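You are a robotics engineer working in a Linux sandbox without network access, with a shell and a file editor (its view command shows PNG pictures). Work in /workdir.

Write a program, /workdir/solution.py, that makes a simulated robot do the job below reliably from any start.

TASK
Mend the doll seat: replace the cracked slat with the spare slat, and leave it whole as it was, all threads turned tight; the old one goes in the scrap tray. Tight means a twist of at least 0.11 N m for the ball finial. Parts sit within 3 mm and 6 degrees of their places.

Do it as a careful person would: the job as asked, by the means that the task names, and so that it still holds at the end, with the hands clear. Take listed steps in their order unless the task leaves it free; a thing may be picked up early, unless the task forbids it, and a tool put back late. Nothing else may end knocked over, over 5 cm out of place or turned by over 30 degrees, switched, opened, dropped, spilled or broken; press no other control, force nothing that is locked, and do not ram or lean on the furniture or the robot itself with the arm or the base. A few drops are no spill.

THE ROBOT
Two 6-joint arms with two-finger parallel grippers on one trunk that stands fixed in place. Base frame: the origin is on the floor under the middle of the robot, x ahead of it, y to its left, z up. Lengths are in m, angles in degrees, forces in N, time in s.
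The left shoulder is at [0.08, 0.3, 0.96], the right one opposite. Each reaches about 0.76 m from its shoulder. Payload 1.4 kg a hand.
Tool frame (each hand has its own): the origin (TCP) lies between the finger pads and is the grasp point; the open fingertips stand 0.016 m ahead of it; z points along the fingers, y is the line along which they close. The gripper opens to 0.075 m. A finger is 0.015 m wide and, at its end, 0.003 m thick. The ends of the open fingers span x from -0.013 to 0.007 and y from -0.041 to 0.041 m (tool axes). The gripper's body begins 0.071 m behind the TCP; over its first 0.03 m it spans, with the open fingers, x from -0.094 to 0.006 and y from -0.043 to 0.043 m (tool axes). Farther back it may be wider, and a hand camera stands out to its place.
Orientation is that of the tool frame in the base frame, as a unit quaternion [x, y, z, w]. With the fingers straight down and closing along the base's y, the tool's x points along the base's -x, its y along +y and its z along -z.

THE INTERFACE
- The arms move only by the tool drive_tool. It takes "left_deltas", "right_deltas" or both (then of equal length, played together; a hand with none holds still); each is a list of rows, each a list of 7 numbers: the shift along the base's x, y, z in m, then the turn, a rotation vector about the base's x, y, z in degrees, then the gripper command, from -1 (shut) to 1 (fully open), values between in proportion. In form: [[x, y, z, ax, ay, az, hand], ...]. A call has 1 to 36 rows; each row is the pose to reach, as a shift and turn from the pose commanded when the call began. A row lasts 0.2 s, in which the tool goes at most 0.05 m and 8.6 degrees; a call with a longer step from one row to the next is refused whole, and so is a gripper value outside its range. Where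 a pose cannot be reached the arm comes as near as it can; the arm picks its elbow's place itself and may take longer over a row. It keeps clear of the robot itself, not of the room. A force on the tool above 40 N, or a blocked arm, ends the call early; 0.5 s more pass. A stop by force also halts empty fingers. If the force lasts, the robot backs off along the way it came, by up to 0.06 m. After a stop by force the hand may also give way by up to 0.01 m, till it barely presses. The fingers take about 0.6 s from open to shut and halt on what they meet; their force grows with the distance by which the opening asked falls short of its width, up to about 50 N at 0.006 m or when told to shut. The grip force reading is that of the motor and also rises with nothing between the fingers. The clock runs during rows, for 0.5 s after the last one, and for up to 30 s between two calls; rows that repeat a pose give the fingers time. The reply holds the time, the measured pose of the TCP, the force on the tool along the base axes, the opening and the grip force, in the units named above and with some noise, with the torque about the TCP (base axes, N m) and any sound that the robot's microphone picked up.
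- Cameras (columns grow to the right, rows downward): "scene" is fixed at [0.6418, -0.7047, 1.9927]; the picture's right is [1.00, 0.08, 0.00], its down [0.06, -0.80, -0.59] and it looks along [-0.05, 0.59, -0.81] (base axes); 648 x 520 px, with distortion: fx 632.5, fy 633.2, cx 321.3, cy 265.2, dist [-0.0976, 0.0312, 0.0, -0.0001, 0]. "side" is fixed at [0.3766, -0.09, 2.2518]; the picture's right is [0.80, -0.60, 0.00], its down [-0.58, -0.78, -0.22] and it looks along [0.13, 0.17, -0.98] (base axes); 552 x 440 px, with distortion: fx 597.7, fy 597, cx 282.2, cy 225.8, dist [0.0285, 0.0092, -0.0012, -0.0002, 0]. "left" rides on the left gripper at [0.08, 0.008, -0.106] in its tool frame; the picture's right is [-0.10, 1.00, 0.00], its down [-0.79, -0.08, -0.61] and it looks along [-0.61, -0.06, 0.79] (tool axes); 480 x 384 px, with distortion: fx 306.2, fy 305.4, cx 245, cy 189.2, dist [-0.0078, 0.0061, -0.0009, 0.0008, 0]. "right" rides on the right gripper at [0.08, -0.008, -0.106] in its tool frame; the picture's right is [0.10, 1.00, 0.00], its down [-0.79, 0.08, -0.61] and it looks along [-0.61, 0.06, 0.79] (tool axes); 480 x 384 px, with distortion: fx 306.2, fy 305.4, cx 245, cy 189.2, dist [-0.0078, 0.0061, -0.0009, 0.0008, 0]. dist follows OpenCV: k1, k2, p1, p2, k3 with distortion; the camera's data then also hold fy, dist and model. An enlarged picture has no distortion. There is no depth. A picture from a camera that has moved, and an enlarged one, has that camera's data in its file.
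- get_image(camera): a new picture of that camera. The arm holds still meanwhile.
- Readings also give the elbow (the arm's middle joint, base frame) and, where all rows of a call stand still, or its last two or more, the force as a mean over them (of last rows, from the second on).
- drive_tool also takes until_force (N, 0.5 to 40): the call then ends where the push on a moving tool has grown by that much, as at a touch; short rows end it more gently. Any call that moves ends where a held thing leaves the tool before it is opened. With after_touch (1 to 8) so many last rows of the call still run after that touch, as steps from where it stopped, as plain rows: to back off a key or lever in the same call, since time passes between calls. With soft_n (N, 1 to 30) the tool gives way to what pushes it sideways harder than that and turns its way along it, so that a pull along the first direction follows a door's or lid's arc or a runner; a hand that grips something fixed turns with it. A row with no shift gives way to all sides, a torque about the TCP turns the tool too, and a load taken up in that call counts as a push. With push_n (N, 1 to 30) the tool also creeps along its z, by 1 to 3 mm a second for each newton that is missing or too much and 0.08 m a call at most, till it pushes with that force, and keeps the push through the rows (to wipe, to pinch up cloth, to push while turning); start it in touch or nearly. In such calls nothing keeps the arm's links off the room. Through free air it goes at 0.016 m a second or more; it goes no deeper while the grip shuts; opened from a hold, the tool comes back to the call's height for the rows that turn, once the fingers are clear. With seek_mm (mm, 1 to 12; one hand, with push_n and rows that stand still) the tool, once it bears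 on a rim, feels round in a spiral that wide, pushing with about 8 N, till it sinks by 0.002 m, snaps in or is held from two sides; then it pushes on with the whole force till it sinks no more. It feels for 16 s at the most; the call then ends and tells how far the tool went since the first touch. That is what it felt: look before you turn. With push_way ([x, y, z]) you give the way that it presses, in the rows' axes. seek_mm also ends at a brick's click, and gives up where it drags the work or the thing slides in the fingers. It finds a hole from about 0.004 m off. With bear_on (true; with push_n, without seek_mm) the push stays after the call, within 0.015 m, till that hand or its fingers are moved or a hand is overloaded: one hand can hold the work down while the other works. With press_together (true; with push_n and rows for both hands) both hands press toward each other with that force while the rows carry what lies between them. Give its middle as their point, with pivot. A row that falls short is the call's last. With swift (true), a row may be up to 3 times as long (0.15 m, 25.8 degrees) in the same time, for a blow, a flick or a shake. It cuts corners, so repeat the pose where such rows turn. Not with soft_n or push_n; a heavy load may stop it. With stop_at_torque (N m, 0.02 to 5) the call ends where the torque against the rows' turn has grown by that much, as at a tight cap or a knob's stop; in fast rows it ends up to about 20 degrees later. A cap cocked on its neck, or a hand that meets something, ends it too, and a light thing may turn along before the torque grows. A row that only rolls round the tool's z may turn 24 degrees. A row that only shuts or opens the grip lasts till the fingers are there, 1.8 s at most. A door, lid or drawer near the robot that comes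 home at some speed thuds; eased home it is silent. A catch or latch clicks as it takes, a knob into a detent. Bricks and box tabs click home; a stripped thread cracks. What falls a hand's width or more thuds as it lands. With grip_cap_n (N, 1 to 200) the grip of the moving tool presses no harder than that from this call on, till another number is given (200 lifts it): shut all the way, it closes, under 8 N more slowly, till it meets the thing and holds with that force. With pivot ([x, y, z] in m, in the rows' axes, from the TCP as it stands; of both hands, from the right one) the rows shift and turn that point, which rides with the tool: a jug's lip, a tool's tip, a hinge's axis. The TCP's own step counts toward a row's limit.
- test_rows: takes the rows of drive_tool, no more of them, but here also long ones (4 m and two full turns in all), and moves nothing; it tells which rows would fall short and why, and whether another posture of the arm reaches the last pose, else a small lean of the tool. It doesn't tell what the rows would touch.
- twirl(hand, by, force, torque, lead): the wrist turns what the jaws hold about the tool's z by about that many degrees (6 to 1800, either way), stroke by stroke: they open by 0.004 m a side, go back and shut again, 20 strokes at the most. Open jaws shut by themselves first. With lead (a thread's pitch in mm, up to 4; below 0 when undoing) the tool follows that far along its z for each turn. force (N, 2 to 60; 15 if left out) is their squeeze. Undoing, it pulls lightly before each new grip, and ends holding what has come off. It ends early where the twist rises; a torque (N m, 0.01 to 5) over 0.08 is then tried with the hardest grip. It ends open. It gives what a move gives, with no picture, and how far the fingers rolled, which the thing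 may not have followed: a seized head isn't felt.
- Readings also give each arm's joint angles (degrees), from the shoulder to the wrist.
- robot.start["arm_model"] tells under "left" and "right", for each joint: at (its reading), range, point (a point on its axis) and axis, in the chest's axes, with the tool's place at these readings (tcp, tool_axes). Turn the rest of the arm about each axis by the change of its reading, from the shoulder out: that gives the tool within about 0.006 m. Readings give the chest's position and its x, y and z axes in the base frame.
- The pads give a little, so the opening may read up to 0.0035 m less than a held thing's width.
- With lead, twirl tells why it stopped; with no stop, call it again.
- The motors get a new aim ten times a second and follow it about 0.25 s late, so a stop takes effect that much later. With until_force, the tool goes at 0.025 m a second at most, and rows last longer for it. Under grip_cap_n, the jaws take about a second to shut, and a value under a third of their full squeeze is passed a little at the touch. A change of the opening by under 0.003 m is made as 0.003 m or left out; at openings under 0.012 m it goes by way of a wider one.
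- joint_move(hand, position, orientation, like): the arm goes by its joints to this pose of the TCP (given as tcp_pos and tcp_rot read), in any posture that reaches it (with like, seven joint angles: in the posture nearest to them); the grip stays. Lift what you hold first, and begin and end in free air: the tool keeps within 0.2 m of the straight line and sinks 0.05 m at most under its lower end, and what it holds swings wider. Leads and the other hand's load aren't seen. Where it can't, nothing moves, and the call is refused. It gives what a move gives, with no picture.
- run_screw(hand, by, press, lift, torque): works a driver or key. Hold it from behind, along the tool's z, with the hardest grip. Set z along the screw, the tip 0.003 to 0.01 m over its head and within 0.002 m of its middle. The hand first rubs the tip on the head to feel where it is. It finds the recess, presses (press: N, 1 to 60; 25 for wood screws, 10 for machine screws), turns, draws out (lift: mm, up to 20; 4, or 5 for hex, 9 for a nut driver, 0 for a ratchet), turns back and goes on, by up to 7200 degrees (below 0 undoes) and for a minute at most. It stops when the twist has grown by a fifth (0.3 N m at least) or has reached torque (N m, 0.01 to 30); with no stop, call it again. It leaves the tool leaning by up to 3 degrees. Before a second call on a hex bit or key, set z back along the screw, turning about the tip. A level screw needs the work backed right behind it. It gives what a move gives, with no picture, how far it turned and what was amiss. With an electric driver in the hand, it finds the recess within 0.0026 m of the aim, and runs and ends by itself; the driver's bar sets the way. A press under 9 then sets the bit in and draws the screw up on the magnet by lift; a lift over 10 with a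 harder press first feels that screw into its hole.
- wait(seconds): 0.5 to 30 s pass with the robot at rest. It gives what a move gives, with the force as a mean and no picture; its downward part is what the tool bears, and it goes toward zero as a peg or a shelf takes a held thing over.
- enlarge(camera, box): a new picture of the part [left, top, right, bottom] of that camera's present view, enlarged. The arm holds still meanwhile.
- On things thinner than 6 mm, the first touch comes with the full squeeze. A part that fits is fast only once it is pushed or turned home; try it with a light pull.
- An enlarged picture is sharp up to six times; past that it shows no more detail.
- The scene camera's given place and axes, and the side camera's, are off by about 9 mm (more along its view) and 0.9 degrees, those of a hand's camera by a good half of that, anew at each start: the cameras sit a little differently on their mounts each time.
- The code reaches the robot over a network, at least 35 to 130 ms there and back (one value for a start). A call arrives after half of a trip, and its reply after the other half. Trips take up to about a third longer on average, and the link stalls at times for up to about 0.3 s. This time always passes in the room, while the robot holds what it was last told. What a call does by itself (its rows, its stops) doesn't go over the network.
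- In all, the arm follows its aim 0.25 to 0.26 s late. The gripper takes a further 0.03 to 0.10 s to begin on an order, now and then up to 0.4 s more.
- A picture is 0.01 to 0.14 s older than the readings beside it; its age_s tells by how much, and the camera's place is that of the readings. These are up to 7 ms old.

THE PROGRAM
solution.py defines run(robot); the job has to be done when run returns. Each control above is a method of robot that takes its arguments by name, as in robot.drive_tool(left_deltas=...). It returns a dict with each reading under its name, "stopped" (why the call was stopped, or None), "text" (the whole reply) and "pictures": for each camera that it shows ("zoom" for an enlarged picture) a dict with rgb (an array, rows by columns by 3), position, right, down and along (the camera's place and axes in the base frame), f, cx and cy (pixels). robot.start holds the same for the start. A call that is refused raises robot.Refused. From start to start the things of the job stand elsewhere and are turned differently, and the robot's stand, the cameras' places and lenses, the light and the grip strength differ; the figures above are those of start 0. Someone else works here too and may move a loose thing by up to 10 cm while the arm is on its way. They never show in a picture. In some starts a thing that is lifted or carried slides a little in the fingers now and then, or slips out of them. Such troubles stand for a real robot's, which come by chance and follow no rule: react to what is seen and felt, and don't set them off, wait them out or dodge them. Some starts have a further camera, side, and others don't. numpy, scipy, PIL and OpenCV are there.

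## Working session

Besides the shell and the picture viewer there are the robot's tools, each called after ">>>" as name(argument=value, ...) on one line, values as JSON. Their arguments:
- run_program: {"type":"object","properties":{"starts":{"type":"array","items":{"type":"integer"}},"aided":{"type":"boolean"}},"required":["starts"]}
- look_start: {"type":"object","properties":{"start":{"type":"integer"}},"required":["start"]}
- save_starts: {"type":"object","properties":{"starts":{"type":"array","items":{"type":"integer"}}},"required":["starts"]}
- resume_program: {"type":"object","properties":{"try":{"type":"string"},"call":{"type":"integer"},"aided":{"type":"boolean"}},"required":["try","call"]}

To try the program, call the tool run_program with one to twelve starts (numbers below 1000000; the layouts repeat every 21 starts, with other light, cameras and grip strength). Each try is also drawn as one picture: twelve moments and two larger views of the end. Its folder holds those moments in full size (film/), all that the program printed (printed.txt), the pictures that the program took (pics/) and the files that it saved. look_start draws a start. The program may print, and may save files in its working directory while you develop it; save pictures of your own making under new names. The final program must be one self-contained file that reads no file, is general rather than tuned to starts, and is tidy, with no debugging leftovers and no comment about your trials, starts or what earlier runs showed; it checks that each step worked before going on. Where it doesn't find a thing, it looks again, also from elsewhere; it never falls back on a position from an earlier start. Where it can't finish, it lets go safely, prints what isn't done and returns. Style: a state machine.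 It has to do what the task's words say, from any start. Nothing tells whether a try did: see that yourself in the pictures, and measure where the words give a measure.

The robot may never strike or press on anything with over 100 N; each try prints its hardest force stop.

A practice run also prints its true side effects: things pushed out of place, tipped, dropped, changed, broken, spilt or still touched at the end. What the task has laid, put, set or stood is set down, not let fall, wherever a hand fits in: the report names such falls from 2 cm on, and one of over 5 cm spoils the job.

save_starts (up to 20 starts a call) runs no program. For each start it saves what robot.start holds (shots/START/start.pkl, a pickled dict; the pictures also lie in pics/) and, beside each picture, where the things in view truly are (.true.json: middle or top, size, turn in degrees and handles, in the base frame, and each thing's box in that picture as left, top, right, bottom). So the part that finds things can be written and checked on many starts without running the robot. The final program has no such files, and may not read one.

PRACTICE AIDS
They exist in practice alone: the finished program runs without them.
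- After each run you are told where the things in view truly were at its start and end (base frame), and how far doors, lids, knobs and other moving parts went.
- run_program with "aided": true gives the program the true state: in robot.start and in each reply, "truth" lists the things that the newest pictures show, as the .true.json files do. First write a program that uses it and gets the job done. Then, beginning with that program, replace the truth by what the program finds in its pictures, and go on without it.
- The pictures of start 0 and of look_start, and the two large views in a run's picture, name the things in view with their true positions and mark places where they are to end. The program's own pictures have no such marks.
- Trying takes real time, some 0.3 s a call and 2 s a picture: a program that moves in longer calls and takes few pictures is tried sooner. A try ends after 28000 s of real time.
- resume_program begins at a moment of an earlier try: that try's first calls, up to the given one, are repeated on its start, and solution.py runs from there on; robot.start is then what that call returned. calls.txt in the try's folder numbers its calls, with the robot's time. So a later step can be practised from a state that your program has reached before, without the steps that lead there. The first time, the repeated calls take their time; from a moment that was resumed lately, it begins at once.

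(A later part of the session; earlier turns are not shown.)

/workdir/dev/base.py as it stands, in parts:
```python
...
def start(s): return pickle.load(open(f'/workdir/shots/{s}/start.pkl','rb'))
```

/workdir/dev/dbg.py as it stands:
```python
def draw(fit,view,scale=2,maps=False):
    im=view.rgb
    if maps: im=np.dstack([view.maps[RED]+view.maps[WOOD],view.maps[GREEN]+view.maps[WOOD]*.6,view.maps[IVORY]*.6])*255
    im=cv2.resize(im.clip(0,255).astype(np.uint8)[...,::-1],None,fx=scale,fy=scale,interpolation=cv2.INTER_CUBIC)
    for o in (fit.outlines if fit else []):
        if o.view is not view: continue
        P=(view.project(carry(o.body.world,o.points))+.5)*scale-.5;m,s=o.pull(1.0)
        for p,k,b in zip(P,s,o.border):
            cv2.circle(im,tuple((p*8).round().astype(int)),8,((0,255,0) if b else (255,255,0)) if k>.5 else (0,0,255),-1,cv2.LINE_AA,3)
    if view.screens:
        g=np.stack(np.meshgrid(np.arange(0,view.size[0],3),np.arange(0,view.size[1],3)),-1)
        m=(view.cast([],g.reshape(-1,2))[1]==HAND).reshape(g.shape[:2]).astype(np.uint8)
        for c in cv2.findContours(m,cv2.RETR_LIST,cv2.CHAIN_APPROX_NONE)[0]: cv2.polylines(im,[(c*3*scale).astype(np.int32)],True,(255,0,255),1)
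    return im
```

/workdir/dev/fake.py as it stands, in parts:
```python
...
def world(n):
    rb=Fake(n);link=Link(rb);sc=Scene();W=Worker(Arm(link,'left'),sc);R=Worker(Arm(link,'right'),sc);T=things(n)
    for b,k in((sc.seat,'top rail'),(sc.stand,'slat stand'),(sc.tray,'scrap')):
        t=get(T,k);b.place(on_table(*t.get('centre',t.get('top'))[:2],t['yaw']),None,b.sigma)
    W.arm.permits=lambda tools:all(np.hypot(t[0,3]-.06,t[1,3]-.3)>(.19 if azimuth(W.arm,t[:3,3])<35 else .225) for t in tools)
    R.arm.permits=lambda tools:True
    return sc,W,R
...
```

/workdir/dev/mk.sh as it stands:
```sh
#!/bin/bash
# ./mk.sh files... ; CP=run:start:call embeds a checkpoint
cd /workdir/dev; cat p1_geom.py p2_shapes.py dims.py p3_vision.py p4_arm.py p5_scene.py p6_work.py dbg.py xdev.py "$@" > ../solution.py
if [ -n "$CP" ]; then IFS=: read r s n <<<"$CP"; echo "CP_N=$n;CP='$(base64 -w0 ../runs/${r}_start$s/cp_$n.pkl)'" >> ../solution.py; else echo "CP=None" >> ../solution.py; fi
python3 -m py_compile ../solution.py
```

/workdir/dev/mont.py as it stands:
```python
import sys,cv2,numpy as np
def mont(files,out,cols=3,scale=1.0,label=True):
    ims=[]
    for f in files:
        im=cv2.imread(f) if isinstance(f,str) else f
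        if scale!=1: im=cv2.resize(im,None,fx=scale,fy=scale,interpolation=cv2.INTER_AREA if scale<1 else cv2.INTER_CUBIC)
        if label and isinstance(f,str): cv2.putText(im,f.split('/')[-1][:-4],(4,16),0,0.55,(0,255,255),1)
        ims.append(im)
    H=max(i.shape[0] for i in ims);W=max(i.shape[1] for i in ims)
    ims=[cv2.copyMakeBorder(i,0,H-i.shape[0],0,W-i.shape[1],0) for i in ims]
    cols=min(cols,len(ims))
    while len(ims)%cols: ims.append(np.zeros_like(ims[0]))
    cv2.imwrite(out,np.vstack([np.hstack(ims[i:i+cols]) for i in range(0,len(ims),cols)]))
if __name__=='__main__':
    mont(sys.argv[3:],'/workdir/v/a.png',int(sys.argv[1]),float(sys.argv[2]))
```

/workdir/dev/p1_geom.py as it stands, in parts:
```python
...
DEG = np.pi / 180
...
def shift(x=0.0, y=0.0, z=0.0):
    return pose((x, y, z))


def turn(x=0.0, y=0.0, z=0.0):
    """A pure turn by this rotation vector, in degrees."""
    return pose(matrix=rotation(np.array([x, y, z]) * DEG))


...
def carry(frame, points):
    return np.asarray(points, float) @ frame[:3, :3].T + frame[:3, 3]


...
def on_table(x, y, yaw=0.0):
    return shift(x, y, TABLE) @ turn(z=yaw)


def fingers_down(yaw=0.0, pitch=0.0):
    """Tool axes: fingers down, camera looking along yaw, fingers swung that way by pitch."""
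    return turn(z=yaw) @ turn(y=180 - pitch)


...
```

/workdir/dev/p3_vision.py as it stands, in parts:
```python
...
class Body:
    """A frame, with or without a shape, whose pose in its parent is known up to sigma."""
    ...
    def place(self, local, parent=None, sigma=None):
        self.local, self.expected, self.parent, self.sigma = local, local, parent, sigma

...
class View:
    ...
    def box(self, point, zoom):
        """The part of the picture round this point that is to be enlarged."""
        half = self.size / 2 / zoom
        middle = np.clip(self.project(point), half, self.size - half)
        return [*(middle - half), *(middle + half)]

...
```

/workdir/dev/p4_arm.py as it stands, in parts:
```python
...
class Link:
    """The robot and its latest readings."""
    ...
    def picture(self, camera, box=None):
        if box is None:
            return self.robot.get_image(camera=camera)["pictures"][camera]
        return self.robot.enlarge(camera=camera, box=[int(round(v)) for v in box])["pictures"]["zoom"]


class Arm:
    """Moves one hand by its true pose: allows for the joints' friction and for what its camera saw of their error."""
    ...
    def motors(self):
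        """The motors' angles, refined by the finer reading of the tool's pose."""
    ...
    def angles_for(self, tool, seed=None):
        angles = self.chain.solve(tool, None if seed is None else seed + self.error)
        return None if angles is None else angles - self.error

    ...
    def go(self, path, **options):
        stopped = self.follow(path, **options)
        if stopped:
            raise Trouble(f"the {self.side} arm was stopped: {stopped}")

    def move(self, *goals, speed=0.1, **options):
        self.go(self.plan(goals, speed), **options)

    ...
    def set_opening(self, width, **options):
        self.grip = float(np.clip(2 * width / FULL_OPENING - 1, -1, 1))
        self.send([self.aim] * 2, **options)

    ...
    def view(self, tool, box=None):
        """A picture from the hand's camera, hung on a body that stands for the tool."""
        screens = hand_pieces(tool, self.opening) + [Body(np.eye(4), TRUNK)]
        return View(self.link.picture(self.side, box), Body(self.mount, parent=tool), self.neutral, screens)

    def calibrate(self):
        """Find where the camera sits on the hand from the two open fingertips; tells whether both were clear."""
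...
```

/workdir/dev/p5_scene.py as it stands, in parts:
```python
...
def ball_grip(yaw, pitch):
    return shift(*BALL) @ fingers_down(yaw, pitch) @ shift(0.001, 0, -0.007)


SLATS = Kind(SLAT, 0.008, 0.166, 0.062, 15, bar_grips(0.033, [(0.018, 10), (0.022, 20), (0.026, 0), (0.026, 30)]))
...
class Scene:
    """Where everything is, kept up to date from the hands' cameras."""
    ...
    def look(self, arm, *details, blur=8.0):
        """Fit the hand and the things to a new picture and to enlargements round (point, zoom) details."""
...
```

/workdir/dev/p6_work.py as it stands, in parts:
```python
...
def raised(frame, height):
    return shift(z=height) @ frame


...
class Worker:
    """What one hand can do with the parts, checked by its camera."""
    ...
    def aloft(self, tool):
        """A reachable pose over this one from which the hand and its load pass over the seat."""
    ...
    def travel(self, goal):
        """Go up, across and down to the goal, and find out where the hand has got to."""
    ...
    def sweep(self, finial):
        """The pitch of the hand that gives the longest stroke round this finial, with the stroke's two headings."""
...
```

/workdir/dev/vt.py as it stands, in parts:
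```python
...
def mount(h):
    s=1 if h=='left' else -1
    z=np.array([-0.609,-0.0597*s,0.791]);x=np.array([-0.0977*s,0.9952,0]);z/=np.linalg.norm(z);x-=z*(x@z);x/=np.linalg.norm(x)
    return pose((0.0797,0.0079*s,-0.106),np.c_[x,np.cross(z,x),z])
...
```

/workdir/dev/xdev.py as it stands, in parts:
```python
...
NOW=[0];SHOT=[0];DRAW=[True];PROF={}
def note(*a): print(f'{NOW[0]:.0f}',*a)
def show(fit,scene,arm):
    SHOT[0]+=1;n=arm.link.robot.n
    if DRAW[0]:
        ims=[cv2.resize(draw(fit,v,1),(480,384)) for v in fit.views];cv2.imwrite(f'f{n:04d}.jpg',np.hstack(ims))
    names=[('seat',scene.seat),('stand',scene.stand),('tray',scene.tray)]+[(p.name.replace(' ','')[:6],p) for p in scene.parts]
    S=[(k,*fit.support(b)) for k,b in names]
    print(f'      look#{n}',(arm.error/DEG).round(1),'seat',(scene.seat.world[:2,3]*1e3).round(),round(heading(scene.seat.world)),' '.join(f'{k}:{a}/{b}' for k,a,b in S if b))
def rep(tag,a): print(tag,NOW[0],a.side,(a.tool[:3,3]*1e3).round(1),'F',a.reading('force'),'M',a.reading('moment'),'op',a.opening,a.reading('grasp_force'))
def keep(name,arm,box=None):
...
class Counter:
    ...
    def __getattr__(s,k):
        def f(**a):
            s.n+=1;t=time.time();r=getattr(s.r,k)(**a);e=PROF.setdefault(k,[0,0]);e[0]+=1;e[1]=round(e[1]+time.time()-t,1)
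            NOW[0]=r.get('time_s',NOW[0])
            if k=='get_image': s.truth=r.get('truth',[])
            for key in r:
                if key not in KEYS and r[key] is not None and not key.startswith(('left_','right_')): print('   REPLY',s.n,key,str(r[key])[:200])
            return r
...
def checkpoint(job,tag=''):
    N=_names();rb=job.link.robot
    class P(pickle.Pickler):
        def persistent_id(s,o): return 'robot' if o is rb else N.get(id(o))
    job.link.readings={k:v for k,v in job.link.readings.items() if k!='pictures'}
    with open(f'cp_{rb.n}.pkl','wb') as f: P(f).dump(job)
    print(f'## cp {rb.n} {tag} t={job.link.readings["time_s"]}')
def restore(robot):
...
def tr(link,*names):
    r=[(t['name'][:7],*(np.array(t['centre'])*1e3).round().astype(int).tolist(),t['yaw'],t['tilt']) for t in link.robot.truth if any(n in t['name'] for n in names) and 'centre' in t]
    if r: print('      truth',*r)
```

>>> run_program(starts=[8,5,3,14], aided=true)

```text
start 8: the program crashed; ended at 592 s after 292 calls; force stops 0; side effects: dc crest is still touched; picture: runs/017_start8/film.png
truly, at the start (base frame, m): doll seat frame middle [0.371, 0.044, 0.815], turned -8.0 degrees; spare slat middle [0.217, 0.318, 0.746], turned -47.0 degrees; back slat middle [0.379, 0.103, 0.835], turned -8.0 degrees; back slat middle [0.379, 0.103, 0.869], turned -8.0 degrees; top rail middle [0.379, 0.103, 0.903], turned -8.0 degrees; ball finial middle [0.308, 0.113, 0.916], turned -8.0 degrees; ball finial middle [0.451, 0.092, 0.916], turned -8.0 degrees; cracked slat middle [0.379, 0.103, 0.801], turned -8.0 degrees; scrap top [0.601, -0.12, 0.724], turned -50.0 degrees; slat stand middle [0.239, 0.339, 0.73], turned -47.0 degrees; scrap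 tray middle [0.601, -0.12, 0.737], turned -50.0 degrees
truly, at the end (base frame, m): doll seat frame middle [0.369, 0.046, 0.815], turned -8.0 degrees; spare slat middle [0.217, 0.318, 0.746], turned -47.0 degrees; back slat middle [0.377, 0.105, 0.835], turned -9.0 degrees; back slat middle [0.377, 0.105, 0.869], turned -9.0 degrees; top rail middle [0.376, 0.105, 0.934], turned -9.0 degrees; ball finial middle [0.51, 0.46, 0.735], turned -4.0 degrees; ball finial middle [0.463, 0.507, 0.735], turned 2.0 degrees; cracked slat middle [0.378, 0.105, 0.801], turned -9.0 degrees; scrap top [0.601, -0.12, 0.724], turned -50.0 degrees; scrap tray middle [0.601, -0.12, 0.737], turned -50.0 degrees; slat stand middle [0.239, 0.339, 0.73], turned -47.0 degrees
oints allow a turn about the tool's z of [150.0, -90.0]
   REPLY 279 taken 
      look#279 [ 0.2 -3.8  4.5 -3.2 -0.3 -2.6] seat [376. 108.] -9 seat:71/75 tray:40/42 toprai:107/107
577 align [ 0.28  0.87  3.05  0.   -0.14  0.28]
   REPLY 280 left joints allow a turn about the tool's z of [150.0, -90.0]
   REPLY 281 taken 
      look#281 [ 0.1 -3.6  4.5 -3.3 -0.3 -2.5] seat [375. 109.] -9 seat:75/78 tray:52/56 toprai:116/116
580 align [-1.98  1.61  1.46  0.05  0.1   0.02]
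   REPLY 282 left joints allow a turn about the tool's z of [150.0, -90.0]
   REPLY 283 left joints allow a turn about the tool's z of [150.0, -90.0]
   REPLY 284 left joints allow a turn about the tool's z of [150.0, -90.0]
   REPLY 285 left joints allow a turn about the tool's z of [150.0, -90.0]
   REPLY 286 left joints allow a turn about the tool's z of [150.0, -90.0]
   REPLY 287 left joints allow a turn about the tool's z of [150.0, -90.0]
   REPLY 288 taken 
      look#288 [ 0.1 -3.6  4.5 -3.3 -0.1 -2.6] seat [376. 108.] -9 seat:74/77 tray:48/54 toprai:114/115
586 align [ 0.23 -0.36  1.21 -0.43 -0.23 -0.08]
   REPLY 289 left joints allow a turn about the tool's z of [150.0, -90.0]
   REPLY 290 taken 
      look#290 [ 0.2 -3.5  4.5 -3.3 -0.1 -2.5] seat [375. 108.] -9 seat:76/80 tray:51/54 toprai:59/59
   REPLY 291 left joints allow a turn about the tool's z of [150.0, -90.0]
   REPLY 292 taken 
      look#292 [-0.1 -3.5  4.4 -3.2 -0.5 -3. ] seat [375. 107.] -9 seat:56/56 tray:54/57 toprai:61/61
592 out [-0.87  1.55 31.18 -0.06  0.28 -0.01]
      truth ('doll se', 369, 46, 815, -8.0, 0) ('top rai', 376, 105, 934, -9.0, 1)
## cp 292 top rail out t=592.1
Traceback (most recent call last):
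  File "solution.py", line 1235, in run
    if p is not sc.slats[0]: j.park(p);checkpoint(j,p.name+' parked')
                             ~~~~~~^^^
  File "solution.py", line 1230, in park
    W=s.left;pl=W.place_for(p,inverse(p.local));note('place',mmdeg(gap(np.eye(4),inverse(s.scene.stand.world)@pl)));W.set_down(p,pl);tr(s.link,p.name[-4:])
                                                                                 ~~~~~~~~~~~~~~~~~~~~~~~~~~~~^~~
ValueError: matmul: Input operand 1 does not have enough dimensions (has 0, gufunc core with signature (n?,k),(k,m?)->(n?,m?) requires 1)

start 5: the program crashed; ended at 158 s after 126 calls; force stops 0; side effects: none; picture: runs/017_start5/film.png
truly, at the start (base frame, m): doll seat frame middle [0.385, 0.087, 0.815], turned -16.0 degrees; spare slat middle [0.209, 0.315, 0.746], turned -54.0 degrees; back slat middle [0.401, 0.144, 0.835], turned -16.0 degrees; back slat middle [0.401, 0.144, 0.869], turned -16.0 degrees; top rail middle [0.401, 0.144, 0.903], turned -16.0 degrees; ball finial middle [0.332, 0.164, 0.916], turned -16.0 degrees; ball finial middle [0.471, 0.124, 0.916], turned -16.0 degrees; cracked slat middle [0.401, 0.144, 0.801], turned -16.0 degrees; scrap top [0.601, -0.091, 0.724], turned -34.0 degrees; slat stand middle [0.233, 0.332, 0.73], turned -54.0 degrees; scrap tray middle [0.601, -0.091, 0.737], turned -34.0 degrees
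truly, at the end (base frame, m): doll seat frame middle [0.374, 0.029, 0.815], turned -3.0 degrees; spare slat middle [0.209, 0.315, 0.746], turned -54.0 degrees; back slat middle [0.377, 0.088, 0.835], turned -3.0 degrees; back slat middle [0.377, 0.088, 0.869], turned -3.0 degrees; top rail middle [0.377, 0.088, 0.903], turned -2.0 degrees; ball finial middle [0.305, 0.092, 0.917], turned 146.0 degrees; ball finial middle [0.448, 0.085, 0.916], turned -2.0 degrees; cracked slat middle [0.377, 0.088, 0.801], turned -3.0 degrees; scrap top [0.601, -0.091, 0.724], turned -34.0 degrees; slat stand middle [0.233, 0.332, 0.73], turned -54.0 degrees; scrap tray middle [0.601, -0.091, 0.737], turned -34.0 degrees
3.] -6 seat:20/89 stand:51/51 lowest:0/36 toprai:6/43 firstf:6/29
144 align [ 5.14  0.97 -3.2  -1.07 -0.04  0.09]
   REPLY 113 left joints allow a turn about the tool's z of [40.0, -210.0]
   REPLY 114 taken 
      look#114 [ 13.9  14.7 -18.3  11.6  14.5   9.6] seat [379. 101.] -6 seat:24/95 stand:43/47 tray:0/12 lowest:0/35 toprai:6/45 firstf:3/30
146 align [-1.25  5.32 -3.85 -0.8   1.18  0.06]
   REPLY 115 left joints allow a turn about the tool's z of [40.0, -210.0]
   REPLY 116 taken 
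      look#116 [ 15.4  15.4 -18.8  11.5  16.   10.9] seat [380.  99.] -7 seat:25/92 stand:41/46 tray:0/4 lowest:0/37 toprai:8/44 firstf:2/29
148 align [ 2.2   6.45  1.57 -0.51  1.21  0.14]
   REPLY 117 left joints allow a turn about the tool's z of [30.0, -210.0]
   REPLY 118 taken 
      look#118 [ 14.8  15.  -18.4  10.6  15.3  10.6] seat [379.  96.] -6 seat:20/88 stand:40/46 tray:0/5 lowest:0/37 toprai:0/43 firstf:6/31
149 align [-1.61 -3.22 -1.46  1.27 -0.43 -0.15]
   REPLY 119 left joints allow a turn about the tool's z of [30.0, -210.0]
   REPLY 120 left joints allow a turn about the tool's z of [30.0, -210.0]
   REPLY 121 left joints allow a turn about the tool's z of [30.0, -210.0]
   REPLY 122 left joints allow a turn about the tool's z of [30.0, -210.0]
   REPLY 123 left joints allow a turn about the tool's z of [30.0, -210.0]
   REPLY 124 left joints allow a turn about the tool's z of [30.0, -210.0]
   REPLY 125 taken 
      look#125 [ 13.4  14.2 -17.7  10.1  13.9   9.1] seat [378.  95.] -6 seat:13/79 stand:42/43 lowest:0/35 middle:0/1 topsla:0/1 toprai:0/35 firstf:6/31
155 height 169.08 0 170.0
   REPLY 126 left joints allow a turn about the tool's z of [30.0, -210.0]
Traceback (most recent call last):
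  File "solution.py", line 1234, in run
    note('=====',p.name);j.off(p);checkpoint(j,p.name+' out')
                         ~~~~~^^^
  File "solution.py", line 1226, in off
    if p.kind is FINIALS: W.unscrew(p)
                          ~~~~~~~~~^^^
  File "solution.py", line 1129, in unscrew
    self.clasp(finial, 35 if stuck else 20)
    ~~~~~~~~~~^^^^^^^^^^^^^^^^^^^^^^^^^^^^^
  File "solution.py", line 972, in clasp
    raise Trouble(f"the {part.name} is not between the fingers")
<run_path>.Trouble: the first finial is not between the fingers

start 3: the program crashed; ended at 258 s after 114 calls; force stops 0; side effects: dc finial0 is still touched; picture: runs/017_start3/film.png
truly, at the start (base frame, m): doll seat frame middle [0.446, 0.089, 0.815], turned -19.0 degrees; spare slat middle [0.291, 0.289, 0.746], turned -40.0 degrees; back slat middle [0.465, 0.145, 0.835], turned -19.0 degrees; back slat middle [0.465, 0.145, 0.869], turned -19.0 degrees; top rail middle [0.465, 0.145, 0.903], turned -19.0 degrees; ball finial middle [0.396, 0.168, 0.916], turned -19.0 degrees; ball finial middle [0.533, 0.122, 0.916], turned -19.0 degrees; cracked slat middle [0.465, 0.145, 0.801], turned -19.0 degrees; scrap top [0.737, -0.176, 0.724], turned -66.0 degrees; slat stand middle [0.311, 0.312, 0.73], turned -40.0 degrees; scrap tray middle [0.737, -0.176, 0.737], turned -66.0 degrees
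truly, at the end (base frame, m): doll seat frame middle [0.442, 0.093, 0.815], turned -16.0 degrees; spare slat middle [0.291, 0.289, 0.746], turned -40.0 degrees; back slat middle [0.458, 0.15, 0.835], turned -16.0 degrees; back slat middle [0.458, 0.15, 0.869], turned -16.0 degrees; top rail middle [0.459, 0.15, 0.903], turned -16.0 degrees; ball finial middle [0.394, 0.169, 0.93], turned 26.0 degrees; ball finial middle [0.528, 0.129, 0.916], turned -16.0 degrees; cracked slat middle [0.459, 0.15, 0.801], turned -16.0 degrees; scrap top [0.737, -0.176, 0.724], turned -66.0 degrees; slat stand middle [0.311, 0.312, 0.73], turned -40.0 degrees; scrap tray middle [0.737, -0.176, 0.737], turned -66.0 degrees
ol's z of [30.0, -200.0]
   REPLY 107 left joints allow a turn about the tool's z of [30.0, -200.0]
   REPLY 108 left joints allow a turn about the tool's z of [30.0, -200.0]
   REPLY 109 taken 
      look#109 [ 0.2 -0.6  0.1 -0.7  0.2  0. ] seat [460. 149.] -16 seat:56/117 stand:73/74 lowest:0/30 toprai:42/46 firstf:29/36
247 align [-0.83  0.14 -0.09  0.13  0.46 -0.11]
247 height 186.03 0 170.0
   REPLY 110 left joints allow a turn about the tool's z of [30.0, -200.0]
   REPLY 111 left joints allow a turn about the tool's z of [210.0, -30.0]
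   REPLY 112 taken 
      look#112 [ 1.1 -0.6 -0.  -0.4  1.3  1. ] seat [461. 150.] -16 seat:62/67 stand:74/76 lowest:2/30 toprai:41/43 firstf:18/25 second:9/12
   REPLY 113 left joints allow a turn about the tool's z of [210.0, -30.0]
   REPLY 114 taken 
      look#114 [ 1.1 -0.6  0.  -0.6  1.4  1. ] seat [461. 150.] -16 seat:52/55 stand:70/71 lowest:2/29 toprai:42/43 firstf:17/24 second:17/18
258 lift [ 4.31  0.01 14.66 -0.13 -0.72  0.37]
      truth ('doll se', 442, 93, 815, -16.0, 0) ('ball fi', 394, 169, 930, 26.0, 1) ('ball fi', 528, 129, 916, -16.0, 0)
## cp 114 first finial out t=257.8
Traceback (most recent call last):
  File "solution.py", line 1235, in run
    if p is not sc.slats[0]: j.park(p);checkpoint(j,p.name+' parked')
                             ~~~~~~^^^
  File "solution.py", line 1230, in park
    W=s.left;pl=W.place_for(p,inverse(p.local));note('place',mmdeg(gap(np.eye(4),inverse(s.scene.stand.world)@pl)));W.set_down(p,pl);tr(s.link,p.name[-4:])
                ~~~~~~~~~~~^^^^^^^^^^^^^^^^^^^^
  File "solution.py", line 1020, in place_for
    and self.arm.permits([raised(place, 0.1) @ grip, place @ grip])):
        ~~~~~~~~~~~~~~~~^^^^^^^^^^^^^^^^^^^^^^^^^^^^^^^^^^^^^^^^^^^
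  File "solution.py", line 701, in permits
    steps = [gap(begin, shift(-0.005, 0, -0.008) @ self.chain.forward(self.angles_for(tool))[0]) for tool in tools]
                                                   ~~~~~~~~~~~~~~~~~~^^^^^^^^^^^^^^^^^^^^^^^
  File "solution.py", line 489, in forward
    for axis, point, angle in zip(self.axes, self.points, angles - self.zero):
                                                          ~~~~~~~^~~~~~~~~~~
TypeError: unsupported operand type(s) for -: 'NoneType' and 'float'

start 14: the program crashed; ended at 288 s after 150 calls; force stops 0; side effects: dc finial0 is still touched; picture: runs/017_start14/film.png
truly, at the start (base frame, m): doll seat frame middle [0.436, 0.119, 0.815], turned -87.0 degrees; spare slat middle [0.27, 0.366, 0.746], turned -61.0 degrees; back slat middle [0.495, 0.122, 0.835], turned -87.0 degrees; back slat middle [0.495, 0.122, 0.869], turned -87.0 degrees; top rail middle [0.495, 0.122, 0.903], turned -87.0 degrees; ball finial middle [0.492, 0.194, 0.916], turned -87.0 degrees; ball finial middle [0.498, 0.05, 0.916], turned -87.0 degrees; cracked slat middle [0.495, 0.122, 0.801], turned -87.0 degrees; scrap top [0.691, -0.104, 0.724], turned -23.0 degrees; slat stand middle [0.296, 0.381, 0.73], turned -61.0 degrees; scrap tray middle [0.691, -0.104, 0.737], turned -23.0 degrees
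truly, at the end (base frame, m): doll seat frame middle [0.432, 0.119, 0.815], turned -86.0 degrees; spare slat middle [0.27, 0.366, 0.746], turned -61.0 degrees; back slat middle [0.491, 0.123, 0.835], turned -86.0 degrees; back slat middle [0.491, 0.123, 0.869], turned -86.0 degrees; top rail middle [0.491, 0.123, 0.903], turned -86.0 degrees; ball finial middle [0.49, 0.19, 0.936], turned 139.0 degrees; ball finial middle [0.496, 0.051, 0.916], turned -86.0 degrees; cracked slat middle [0.491, 0.123, 0.801], turned -86.0 degrees; scrap top [0.691, -0.104, 0.724], turned -23.0 degrees; slat stand middle [0.296, 0.381, 0.73], turned -61.0 degrees; scrap tray middle [0.691, -0.104, 0.737], turned -23.0 degrees
left joints allow a turn about the tool's z of [40.0, -200.0]
   REPLY 143 left joints allow a turn about the tool's z of [40.0, -200.0]
   REPLY 144 left joints allow a turn about the tool's z of [40.0, -200.0]
   REPLY 145 taken 
      look#145 [-2.   4.4 -7.   5.4 -0.1 -4.6] seat [500. 132.] -88 seat:57/91 tray:70/86 toprai:24/32 firstf:11/31 second:14/15
279 align [ 0.71 -0.15 -0.29  0.32 -0.41 -0.25]
279 height 185.87 10 160.0
   REPLY 146 left joints allow a turn about the tool's z of [40.0, -200.0]
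   REPLY 147 left joints allow a turn about the tool's z of [210.0, -30.0]
   REPLY 148 taken 
      look#148 [-2.3  2.  -2.8 -1.  -0.4 -6.7] seat [506. 135.] -89 seat:17/29 stand:65/82 lowest:0/1 toprai:57/63 firstf:11/21
   REPLY 149 left joints allow a turn about the tool's z of [210.0, -30.0]
   REPLY 150 taken 
      look#150 [-1.8  6.  -9.7  3.7  0.  -5.6] seat [511. 133.] -89 seat:21/30 stand:62/81 toprai:60/60 firstf:14/20
288 lift [ 2.5   1.07 17.87 -1.47  0.98  0.58]
      truth ('doll se', 432, 119, 815, -86.0, 0) ('ball fi', 490, 190, 936, 139.0, 1) ('ball fi', 496, 51, 916, -86.0, 0)
## cp 150 first finial out t=287.9
Traceback (most recent call last):
  File "solution.py", line 1235, in run
    if p is not sc.slats[0]: j.park(p);checkpoint(j,p.name+' parked')
                             ~~~~~~^^^
  File "solution.py", line 1230, in park
    W=s.left;pl=W.place_for(p,inverse(p.local));note('place',mmdeg(gap(np.eye(4),inverse(s.scene.stand.world)@pl)));W.set_down(p,pl);tr(s.link,p.name[-4:])
                ~~~~~~~~~~~^^^^^^^^^^^^^^^^^^^^
  File "solution.py", line 1020, in place_for
    and self.arm.permits([raised(place, 0.1) @ grip, place @ grip])):
        ~~~~~~~~~~~~~~~~^^^^^^^^^^^^^^^^^^^^^^^^^^^^^^^^^^^^^^^^^^^
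  File "solution.py", line 701, in permits
    steps = [gap(begin, shift(-0.005, 0, -0.008) @ self.chain.forward(self.angles_for(tool))[0]) for tool in tools]
                                                   ~~~~~~~~~~~~~~~~~~^^^^^^^^^^^^^^^^^^^^^^^
  File "solution.py", line 489, in forward
    for axis, point, angle in zip(self.axes, self.points, angles - self.zero):
                                                          ~~~~~~~^~~~~~~~~~~
TypeError: unsupported operand type(s) for -: 'NoneType' and 'float'
```

```bash
cd /workdir/runs; grep -v "joints allow\|taken" 017_start5/printed.txt | head -42 | cut -c1-170
```

```text
True [  75.64    1.17 -100.23]
      look#4 [-1.2 -0.7  0.6  0.1 -2.  -2.1] seat [399. 143.] -17 seat:20/71 stand:34/35 tray:23/23 lowest:1/19 toprai:27/33 firstf:16/21 second:17/18
8 ===== first finial
      look#7 [-0.5 -0.4 -0.1  0.5 -0.7 -0.7] seat [400. 143.] -16 seat:60/120 stand:61/65 tray:48/49 lowest:0/30 toprai:43/46 firstf:21/23
16 align [  1.84  -0.29 -29.12  -1.11   0.45  -0.41]
      look#9 [-0.2 -0.4 -0.1  0.7 -0.6 -0.8] seat [400. 143.] -16 seat:49/114 stand:64/66 tray:37/37 lowest:0/33 toprai:37/45 firstf:14/34
19 align [ 0.18  1.51 -0.51 -0.08 -0.07  0.4 ]
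      look#16 [-0.4 -0.4 -0.   0.6 -0.7 -0.9] seat [400. 143.] -16 seat:55/119 stand:66/66 tray:34/35 lowest:0/34 toprai:36/41 firstf:9/27
26 align [ 0.13  0.62 -3.96 -0.41  0.01  0.51]
      look#19 [-0.4 -0.5  0.1  0.5 -0.8 -0.9] seat [400. 143.] -16 seat:50/116 stand:68/68 tray:32/32 lowest:0/34 toprai:35/41 firstf:7/26
28 align [ 0.12 -0.12  0.78 -0.98 -0.46  0.52]
28 height 178.23 0 170.0
      look#25 [-0.5 -0.4 -0.   0.7 -0.8 -0.9] seat [401. 144.] -16 seat:48/119 stand:67/67 tray:37/37 lowest:0/34 toprai:37/43 firstf:9/33
44 align [-0.54 -0.52 -5.29 -0.15  0.04 -0.29]
      look#27 [-0.5 -0.3 -0.3  0.9 -0.6 -0.8] seat [401. 143.] -16 seat:45/120 stand:68/68 tray:34/34 lowest:0/35 toprai:32/38 firstf:12/32
46 align [ 0.44 -0.84 -1.85 -0.26 -0.12  0.13]
46 height 171.36 0 170.0
      look#33 [-0.7 -0.3 -0.   0.7 -0.7 -1.2] seat [393. 138.] -11 seat:27/103 stand:70/70 tray:23/25 lowest:0/35 middle:3/4 topsla:0/4 toprai:24/36 firstf:2/29
62 align [ -9.38 -19.12  -1.38  -1.79   0.22  -0.66]
      look#35 [-0.2 -0.1 -0.7  1.3  0.2 -0.5] seat [391. 135.] -13 seat:2/123 stand:67/67 tray:25/29 lowest:0/36 toprai:0/40 firstf:2/32
64 align [-2.75 -4.91 -2.41 -2.12  0.71 -0.67]
      look#37 [ 0.2  0.3 -1.5  1.9  0.8 -0.1] seat [389. 132.] -13 seat:5/118 stand:66/66 tray:23/25 lowest:0/37 toprai:0/38 firstf:1/32
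66 align [-3.16 -6.34 -3.12 -1.77  0.75 -0.11]
      look#39 [ 0.3  0.8 -2.   2.1  0.9 -0.1] seat [388. 129.] -11 seat:5/119 stand:66/66 tray:18/26 lowest:0/36 toprai:0/40 firstf:4/32
68 align [-4.7  -8.9  -1.87 -1.43  0.69 -0.5 ]
      look#41 [ 1.1  1.3 -2.9  2.9  1.9  0.6] seat [386. 126.] -9 seat:5/113 stand:63/64 tray:17/23 lowest:0/35 toprai:0/39 firstf:4/28
69 align [-4.27 -9.57 -4.87 -1.9   0.92 -0.54]
      look#43 [ 2.   2.6 -4.5  3.9  2.9  1.3] seat [385. 122.] -5 seat:12/123 stand:63/63 tray:16/25 lowest:0/38 toprai:0/40 firstf:3/30
71 align [ -5.79 -12.22  -6.41  -2.97   0.98  -0.74]
      look#45 [ 2.9  3.4 -4.6  3.9  3.6  2.2] seat [386. 121.] -5 seat:1/95 stand:59/59 tray:8/9 lowest:0/35 toprai:0/41 firstf:2/32
73 align [ 3.04 -0.31 -1.85 -1.38  0.5  -0.16]
      look#52 [ 3.4  3.5 -5.2  4.3  4.1  2.8] seat [384. 117.] -5 seat:3/99 stand:55/58 tray:8/10 lowest:0/35 toprai:0/42 firstf:0/28
79 align [ 0.17 -3.29 -2.63 -2.27  1.05 -0.23]
      look#54 [ 4.4  4.9 -6.2  4.8  5.1  3.6] seat [382. 115.] -2 seat:9/99 stand:56/57 tray:7/8 lowest:0/38 toprai:0/41 firstf:3/30
81 align [-2.73 -7.42 -0.44 -1.79  0.62 -0.23]
      look#56 [ 3.6  3.2 -4.6  3.9  3.9  1.9] seat [381. 115.] -1 seat:2/78 stand:52/53 lowest:0/28 toprai:0/46 firstf:3/27
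82 align [ 2.49 -1.25 -0.43  2.2  -0.42  0.63]
      look#58 [ 3.6  3.  -4.3  3.6  3.5  2.2] seat [380. 114.] 0 seat:3/81 stand:51/54 lowest:0/29 toprai:0/43 firstf:2/29
84 align [ 2.46 -2.17 -1.67 -0.5  -0.47  0.15]
      look#65 [ 3.5  2.8 -3.8  3.3  3.5  1.7] seat [379. 114.] 1 seat:2/81 stand:52/54 lowest:0/30 toprai:0/42 firstf:2/26
90 align [ 0.52 -3.22  0.08  0.04 -0.    0.47]
      look#72 [ 3.4  1.6 -2.7  2.6  3.6  2. ] seat [380. 112.] 2 seat:0/88 stand:47/51 tray:0/13 lowest:0/28 toprai:0/46 firstf:4/25
```

```bash
cd /workdir/runs; grep -v "joints allow\|taken\|look#\|align" 017_start8/printed.txt | cut -c1-150 | awk '/height/{printf "%s:%s ",$1,$3;next}{print}'; echo; grep -v "joints allow\|taken\|look#\|align" 017_start14/printed.txt | cut -c1-150 | awk '/height/{printf "%s:%s ",$1,$3;next}{print}' | head -12;  ls 017_start5/*.jpg | head -12 | tr '\n' ' '
```

```text
True [  79.24    4.94 -107.17]
8 ===== first finial
26:180.51 43:180.9 59:181.3 75:181.85 91:182.29 107:182.81 123:183.21 139:183.69 155:184.14 172:184.62 188:185.13 204:185.71 214 lift [-0.2  -0.39  6.    0.22 -0.28  1.12]
      truth ('doll se', 369, 46, 816, -8.0, 1) ('ball fi', 307, 114, 923, -144.0, 1) ('ball fi', 450, 94, 916, -8.0, 1)
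225:185.93 236 lift [ 1.81 -1.11 12.75 -0.38 -0.39  0.78]
      truth ('doll se', 368, 47, 815, -8.0, 0) ('ball fi', 307, 114, 928, 24.0, 1) ('ball fi', 448, 95, 916, -8.0, 0)
239 out [ 1.8   3.43 18.19  0.13  0.08  0.13]
      truth ('doll se', 368, 47, 815, -8.0, 0) ('ball fi', 308, 118, 934, -32.0, 0) ('ball fi', 448, 95, 916, -8.0, 0)
## cp 90 first finial out t=239.2
   REPLY 91 every row is in reach 
239 place [100.   280.     0.    -0.07  -0.    66.19]
   REPLY 95 3.99 times; it has an f, cx and cy of its own 
254 down [ 6.87  1.66  7.14  0.71 -1.42  0.21]
255 down [ 6.09  2.49  6.96  0.76 -1.38  0.2 ]
257 down [ 5.91  2.8   7.03  0.68 -1.24  0.27]
      truth ('ball fi', 510, 460, 735, -4.0, 0) ('ball fi', 448, 95, 916, -8.0, 0)
## cp 110 first finial parked t=262.4
262 ===== second finial
282:180.14 305:180.89 328:181.41 350:181.77 372:182.1 395:182.52 418:182.82 440:183.25 462:183.64 478:184.18 494:184.58 516:184.97 539:185.48 549 lift [ 2.05 -0.69 13.85 -0.21 -0.23  0.56]
      truth ('doll se', 369, 46, 815, -9.0, 0) ('ball fi', 510, 460, 735, -4.0, 0) ('ball fi', 450, 93, 929, 34.0, 1)
## cp 258 second finial out t=548.7
   REPLY 259 every row is in reach 
549 place [ 30.   280.    -0.    -0.06  -0.08  74.21]
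   REPLY 263 3.99 times; it has an f, cx and cy of its own 
560 down [-1.46 -0.29  1.67  0.27  0.02 -0.48]
562 down [-1.41 -0.32  1.65  0.44 -0.   -0.44]
564 down [-1.02 -0.65  0.62 -0.32 -0.31 -0.34]
      truth ('ball fi', 510, 460, 735, -4.0, 0) ('ball fi', 463, 507, 735, 2.0, 0)
## cp 274 second finial parked t=566.8
567 ===== top rail
592 out [-0.87  1.55 31.18 -0.06  0.28 -0.01]
      truth ('doll se', 369, 46, 815, -8.0, 0) ('top rai', 376, 105, 934, -9.0, 1)
## cp 292 top rail out t=592.1
Traceback (most recent call last):
  File "solution.py", line 1235, in run
    if p is not sc.slats[0]: j.park(p);checkpoint(j,p.name+' parked')
                             ~~~~~~^^^
  File "solution.py", line 1230, in park
    W=s.left;pl=W.place_for(p,inverse(p.local));note('place',mmdeg(gap(np.eye(4),inverse(s.scene.stand.world)@pl)));W.set_down(p,pl);tr(s.link,p.name[
                                                                                 ~~~~~~~~~~~~~~~~~~~~~~~~~~~~^~~
ValueError: matmul: Input operand 1 does not have enough dimensions (has 0, gufunc core with signature (n?,k),(k,m?)->(n?,m?) requires 1)

True [  71.11    9.5  -105.96]
8 ===== first finial
26:180.0 41:180.44 62:180.64 83:180.99 104:181.81 124:182.05 144:182.48 165:183.04 180:183.4 194:183.9 209:184.12 224:184.64 239:185.01 261:185.37 279:185.87 288 lift [ 2.5   1.07 17.87 -1.47  0.98  0.58]
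      truth ('doll se', 432, 119, 815, -86.0, 0) ('ball fi', 490, 190, 936, 139.0, 1) ('ball fi', 496, 51, 916, -86.0, 0)
## cp 150 first finial out t=287.9
Traceback (most recent call last):
  File "solution.py", line 1235, in run
    if p is not sc.slats[0]: j.park(p);checkpoint(j,p.name+' parked')
017_start5/f0004.jpg 017_start5/f0007.jpg 017_start5/f0009.jpg 017_start5/f0016.jpg 017_start5/f0019.jpg 017_start5/f0025.jpg 017_start5/f0027.jpg 017_start5/f0033.jpg 017_start5/f0035.jpg 017_start5/f0037.jpg 017_start5/f0039.jpg 017_start5/f0041.jpg 
```

```bash
cd /workdir/dev; R=../runs; python3 mont.py 3 1.25 $R/017_start5/f0004.jpg $R/017_start5/f0009.jpg $R/017_start5/f0025.jpg $R/017_start14/f0145.jpg $R/017_start14/f0148.jpg $R/017_start3/f0109.jpg
```

```text
(no output)
```

View /workdir/v/a.png

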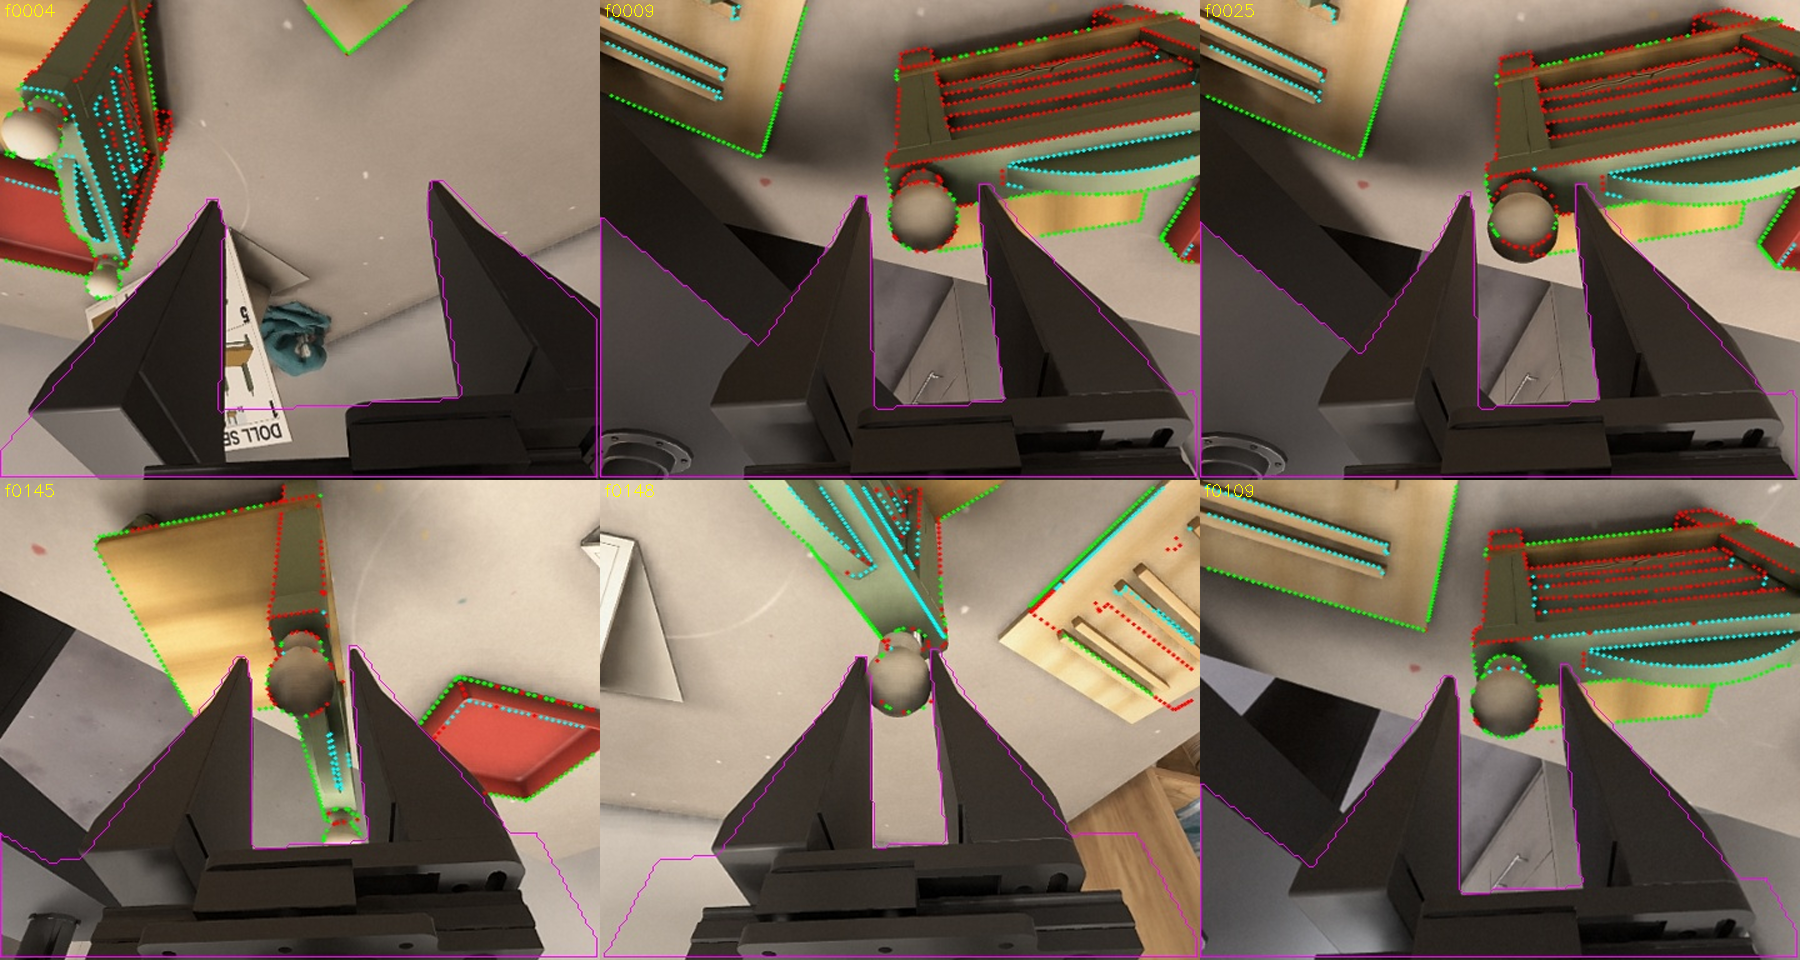

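```bash
cd /workdir/dev
python3 - <<'E'
s=open('xdev.py').read()
s=s.replace("def note(*a): print(f'{NOW[0]:.0f}',*a)","""def log(*a):
    with open('log.txt','a') as f: print(*a,file=f)
def note(*a): log(f'{NOW[0]:.0f}',*a)""")
s=s.replace("    print(f'      look#{n}'","    log(f'      look#{n}'").replace("if r: print('      truth',*r)","if r: log('      truth',*r)").replace("    print(f'## cp","    log(f'## cp")
s=s.replace("not key.startswith(('left_','right_')): print('   REPLY'","not key.startswith(('left_','right_')) and not any(w in key for w in('joints allow','taken','every row','times;')): log('   REPLY'")
s=s.replace("def rep(tag,a): print(","def rep(tag,a): log(")
s+='''
def dump(name,arm,box=None):
    p=arm.link.picture(arm.side,box);p=dict(p)
    pickle.dump(dict(pic=p,side=arm.side,tool=arm.tool,motors=arm.motors(),error=arm.error,mount=arm.mount,opening=arm.opening,neutral=arm.neutral,truth=arm.link.robot.truth),open(name+'.pkl','wb'))
'''
open('xdev.py','w').write(s)
E
cat > e21.py <<'E'
def run(robot):
    link=Link(Counter(robot));sc=Scene();W=Worker(Arm(link,'left'),sc);V=Worker(Arm(link,'right'),sc);L=W.arm;R=V.arm;DRAW[0]=False
    T={t['name']:t for t in robot.start['truth']}
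    pickle.dump({k:v for k,v in robot.start.items() if k!='pictures'},open('start.pkl','wb'))
    for b,n in((sc.seat,'top rail'),(sc.stand,'slat stand'),(sc.tray,'scrap')):
        t=T[n];b.place(on_table(*t.get('centre',t.get('top'))[:2],t['yaw']),None,b.sigma)
    def at(w,az,r,z,yaw,pitch=0):
        a=w.arm;g=w.aloft(shift(*a.chain.points[0][:2],z)@turn(z=az)@shift(r)@fingers_down(yaw,pitch))
        q0=a.motors();q=a.angles_for(g);n=int(np.abs(q-q0).max()/(6*DEG))+1;a.go(list(np.linspace(q0,q,n+1)[1:]))
    L.move(W.aloft(raised(L.tool,.1)));R.move(V.aloft(raised(R.tool,.1)))
    for i,p in enumerate([(40,.34,.98,0),(45,.33,1.02,-95),(20,.28,1.03,-55),(-20,.27,1.03,0),(-15,.3,1.02,95)]):
        at(W,*p);dump(f's{i}',L)
        if i in(0,4): log(L.calibrate(),L.mount[:3,3]*1e3)
    for i,p in enumerate([(20,.36,1.0,0),(15,.38,1.0,50)]):
        at(V,*p);dump(f'r{i}',R);log(R.calibrate(),R.mount[:3,3]*1e3)
    at(V,0,.3,1.0,0)
    W.look(blur=24);L.set_opening(.037)
    for k,f in enumerate(sc.finials):
        pitch,a,b=W.sweep(f);G=lambda y,dz:shift(*raised(sc.seat.world@f.home,dz)[:3,3])@ball_grip(y,pitch)
        W.travel(G(a,.03))
        for i,y in enumerate((a,(a+b)/2,b)):
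            L.move(G(y,.012));dump(f'f{k}{i}',L);v=L.view(Body(L.tool));dump(f'z{k}{i}',L,v.box(carry(sc.seat.world@f.home,[0,0,.012]),3.5))
    g=SLATS.grips[0];P=raised(sc.stand.world@shift(0,.06,.009),.02)@g
    try: W.travel(P);dump('t0',L)
    except Trouble as e: log(e)
E
./mk.sh e21.py
```

```text
(no output)
```

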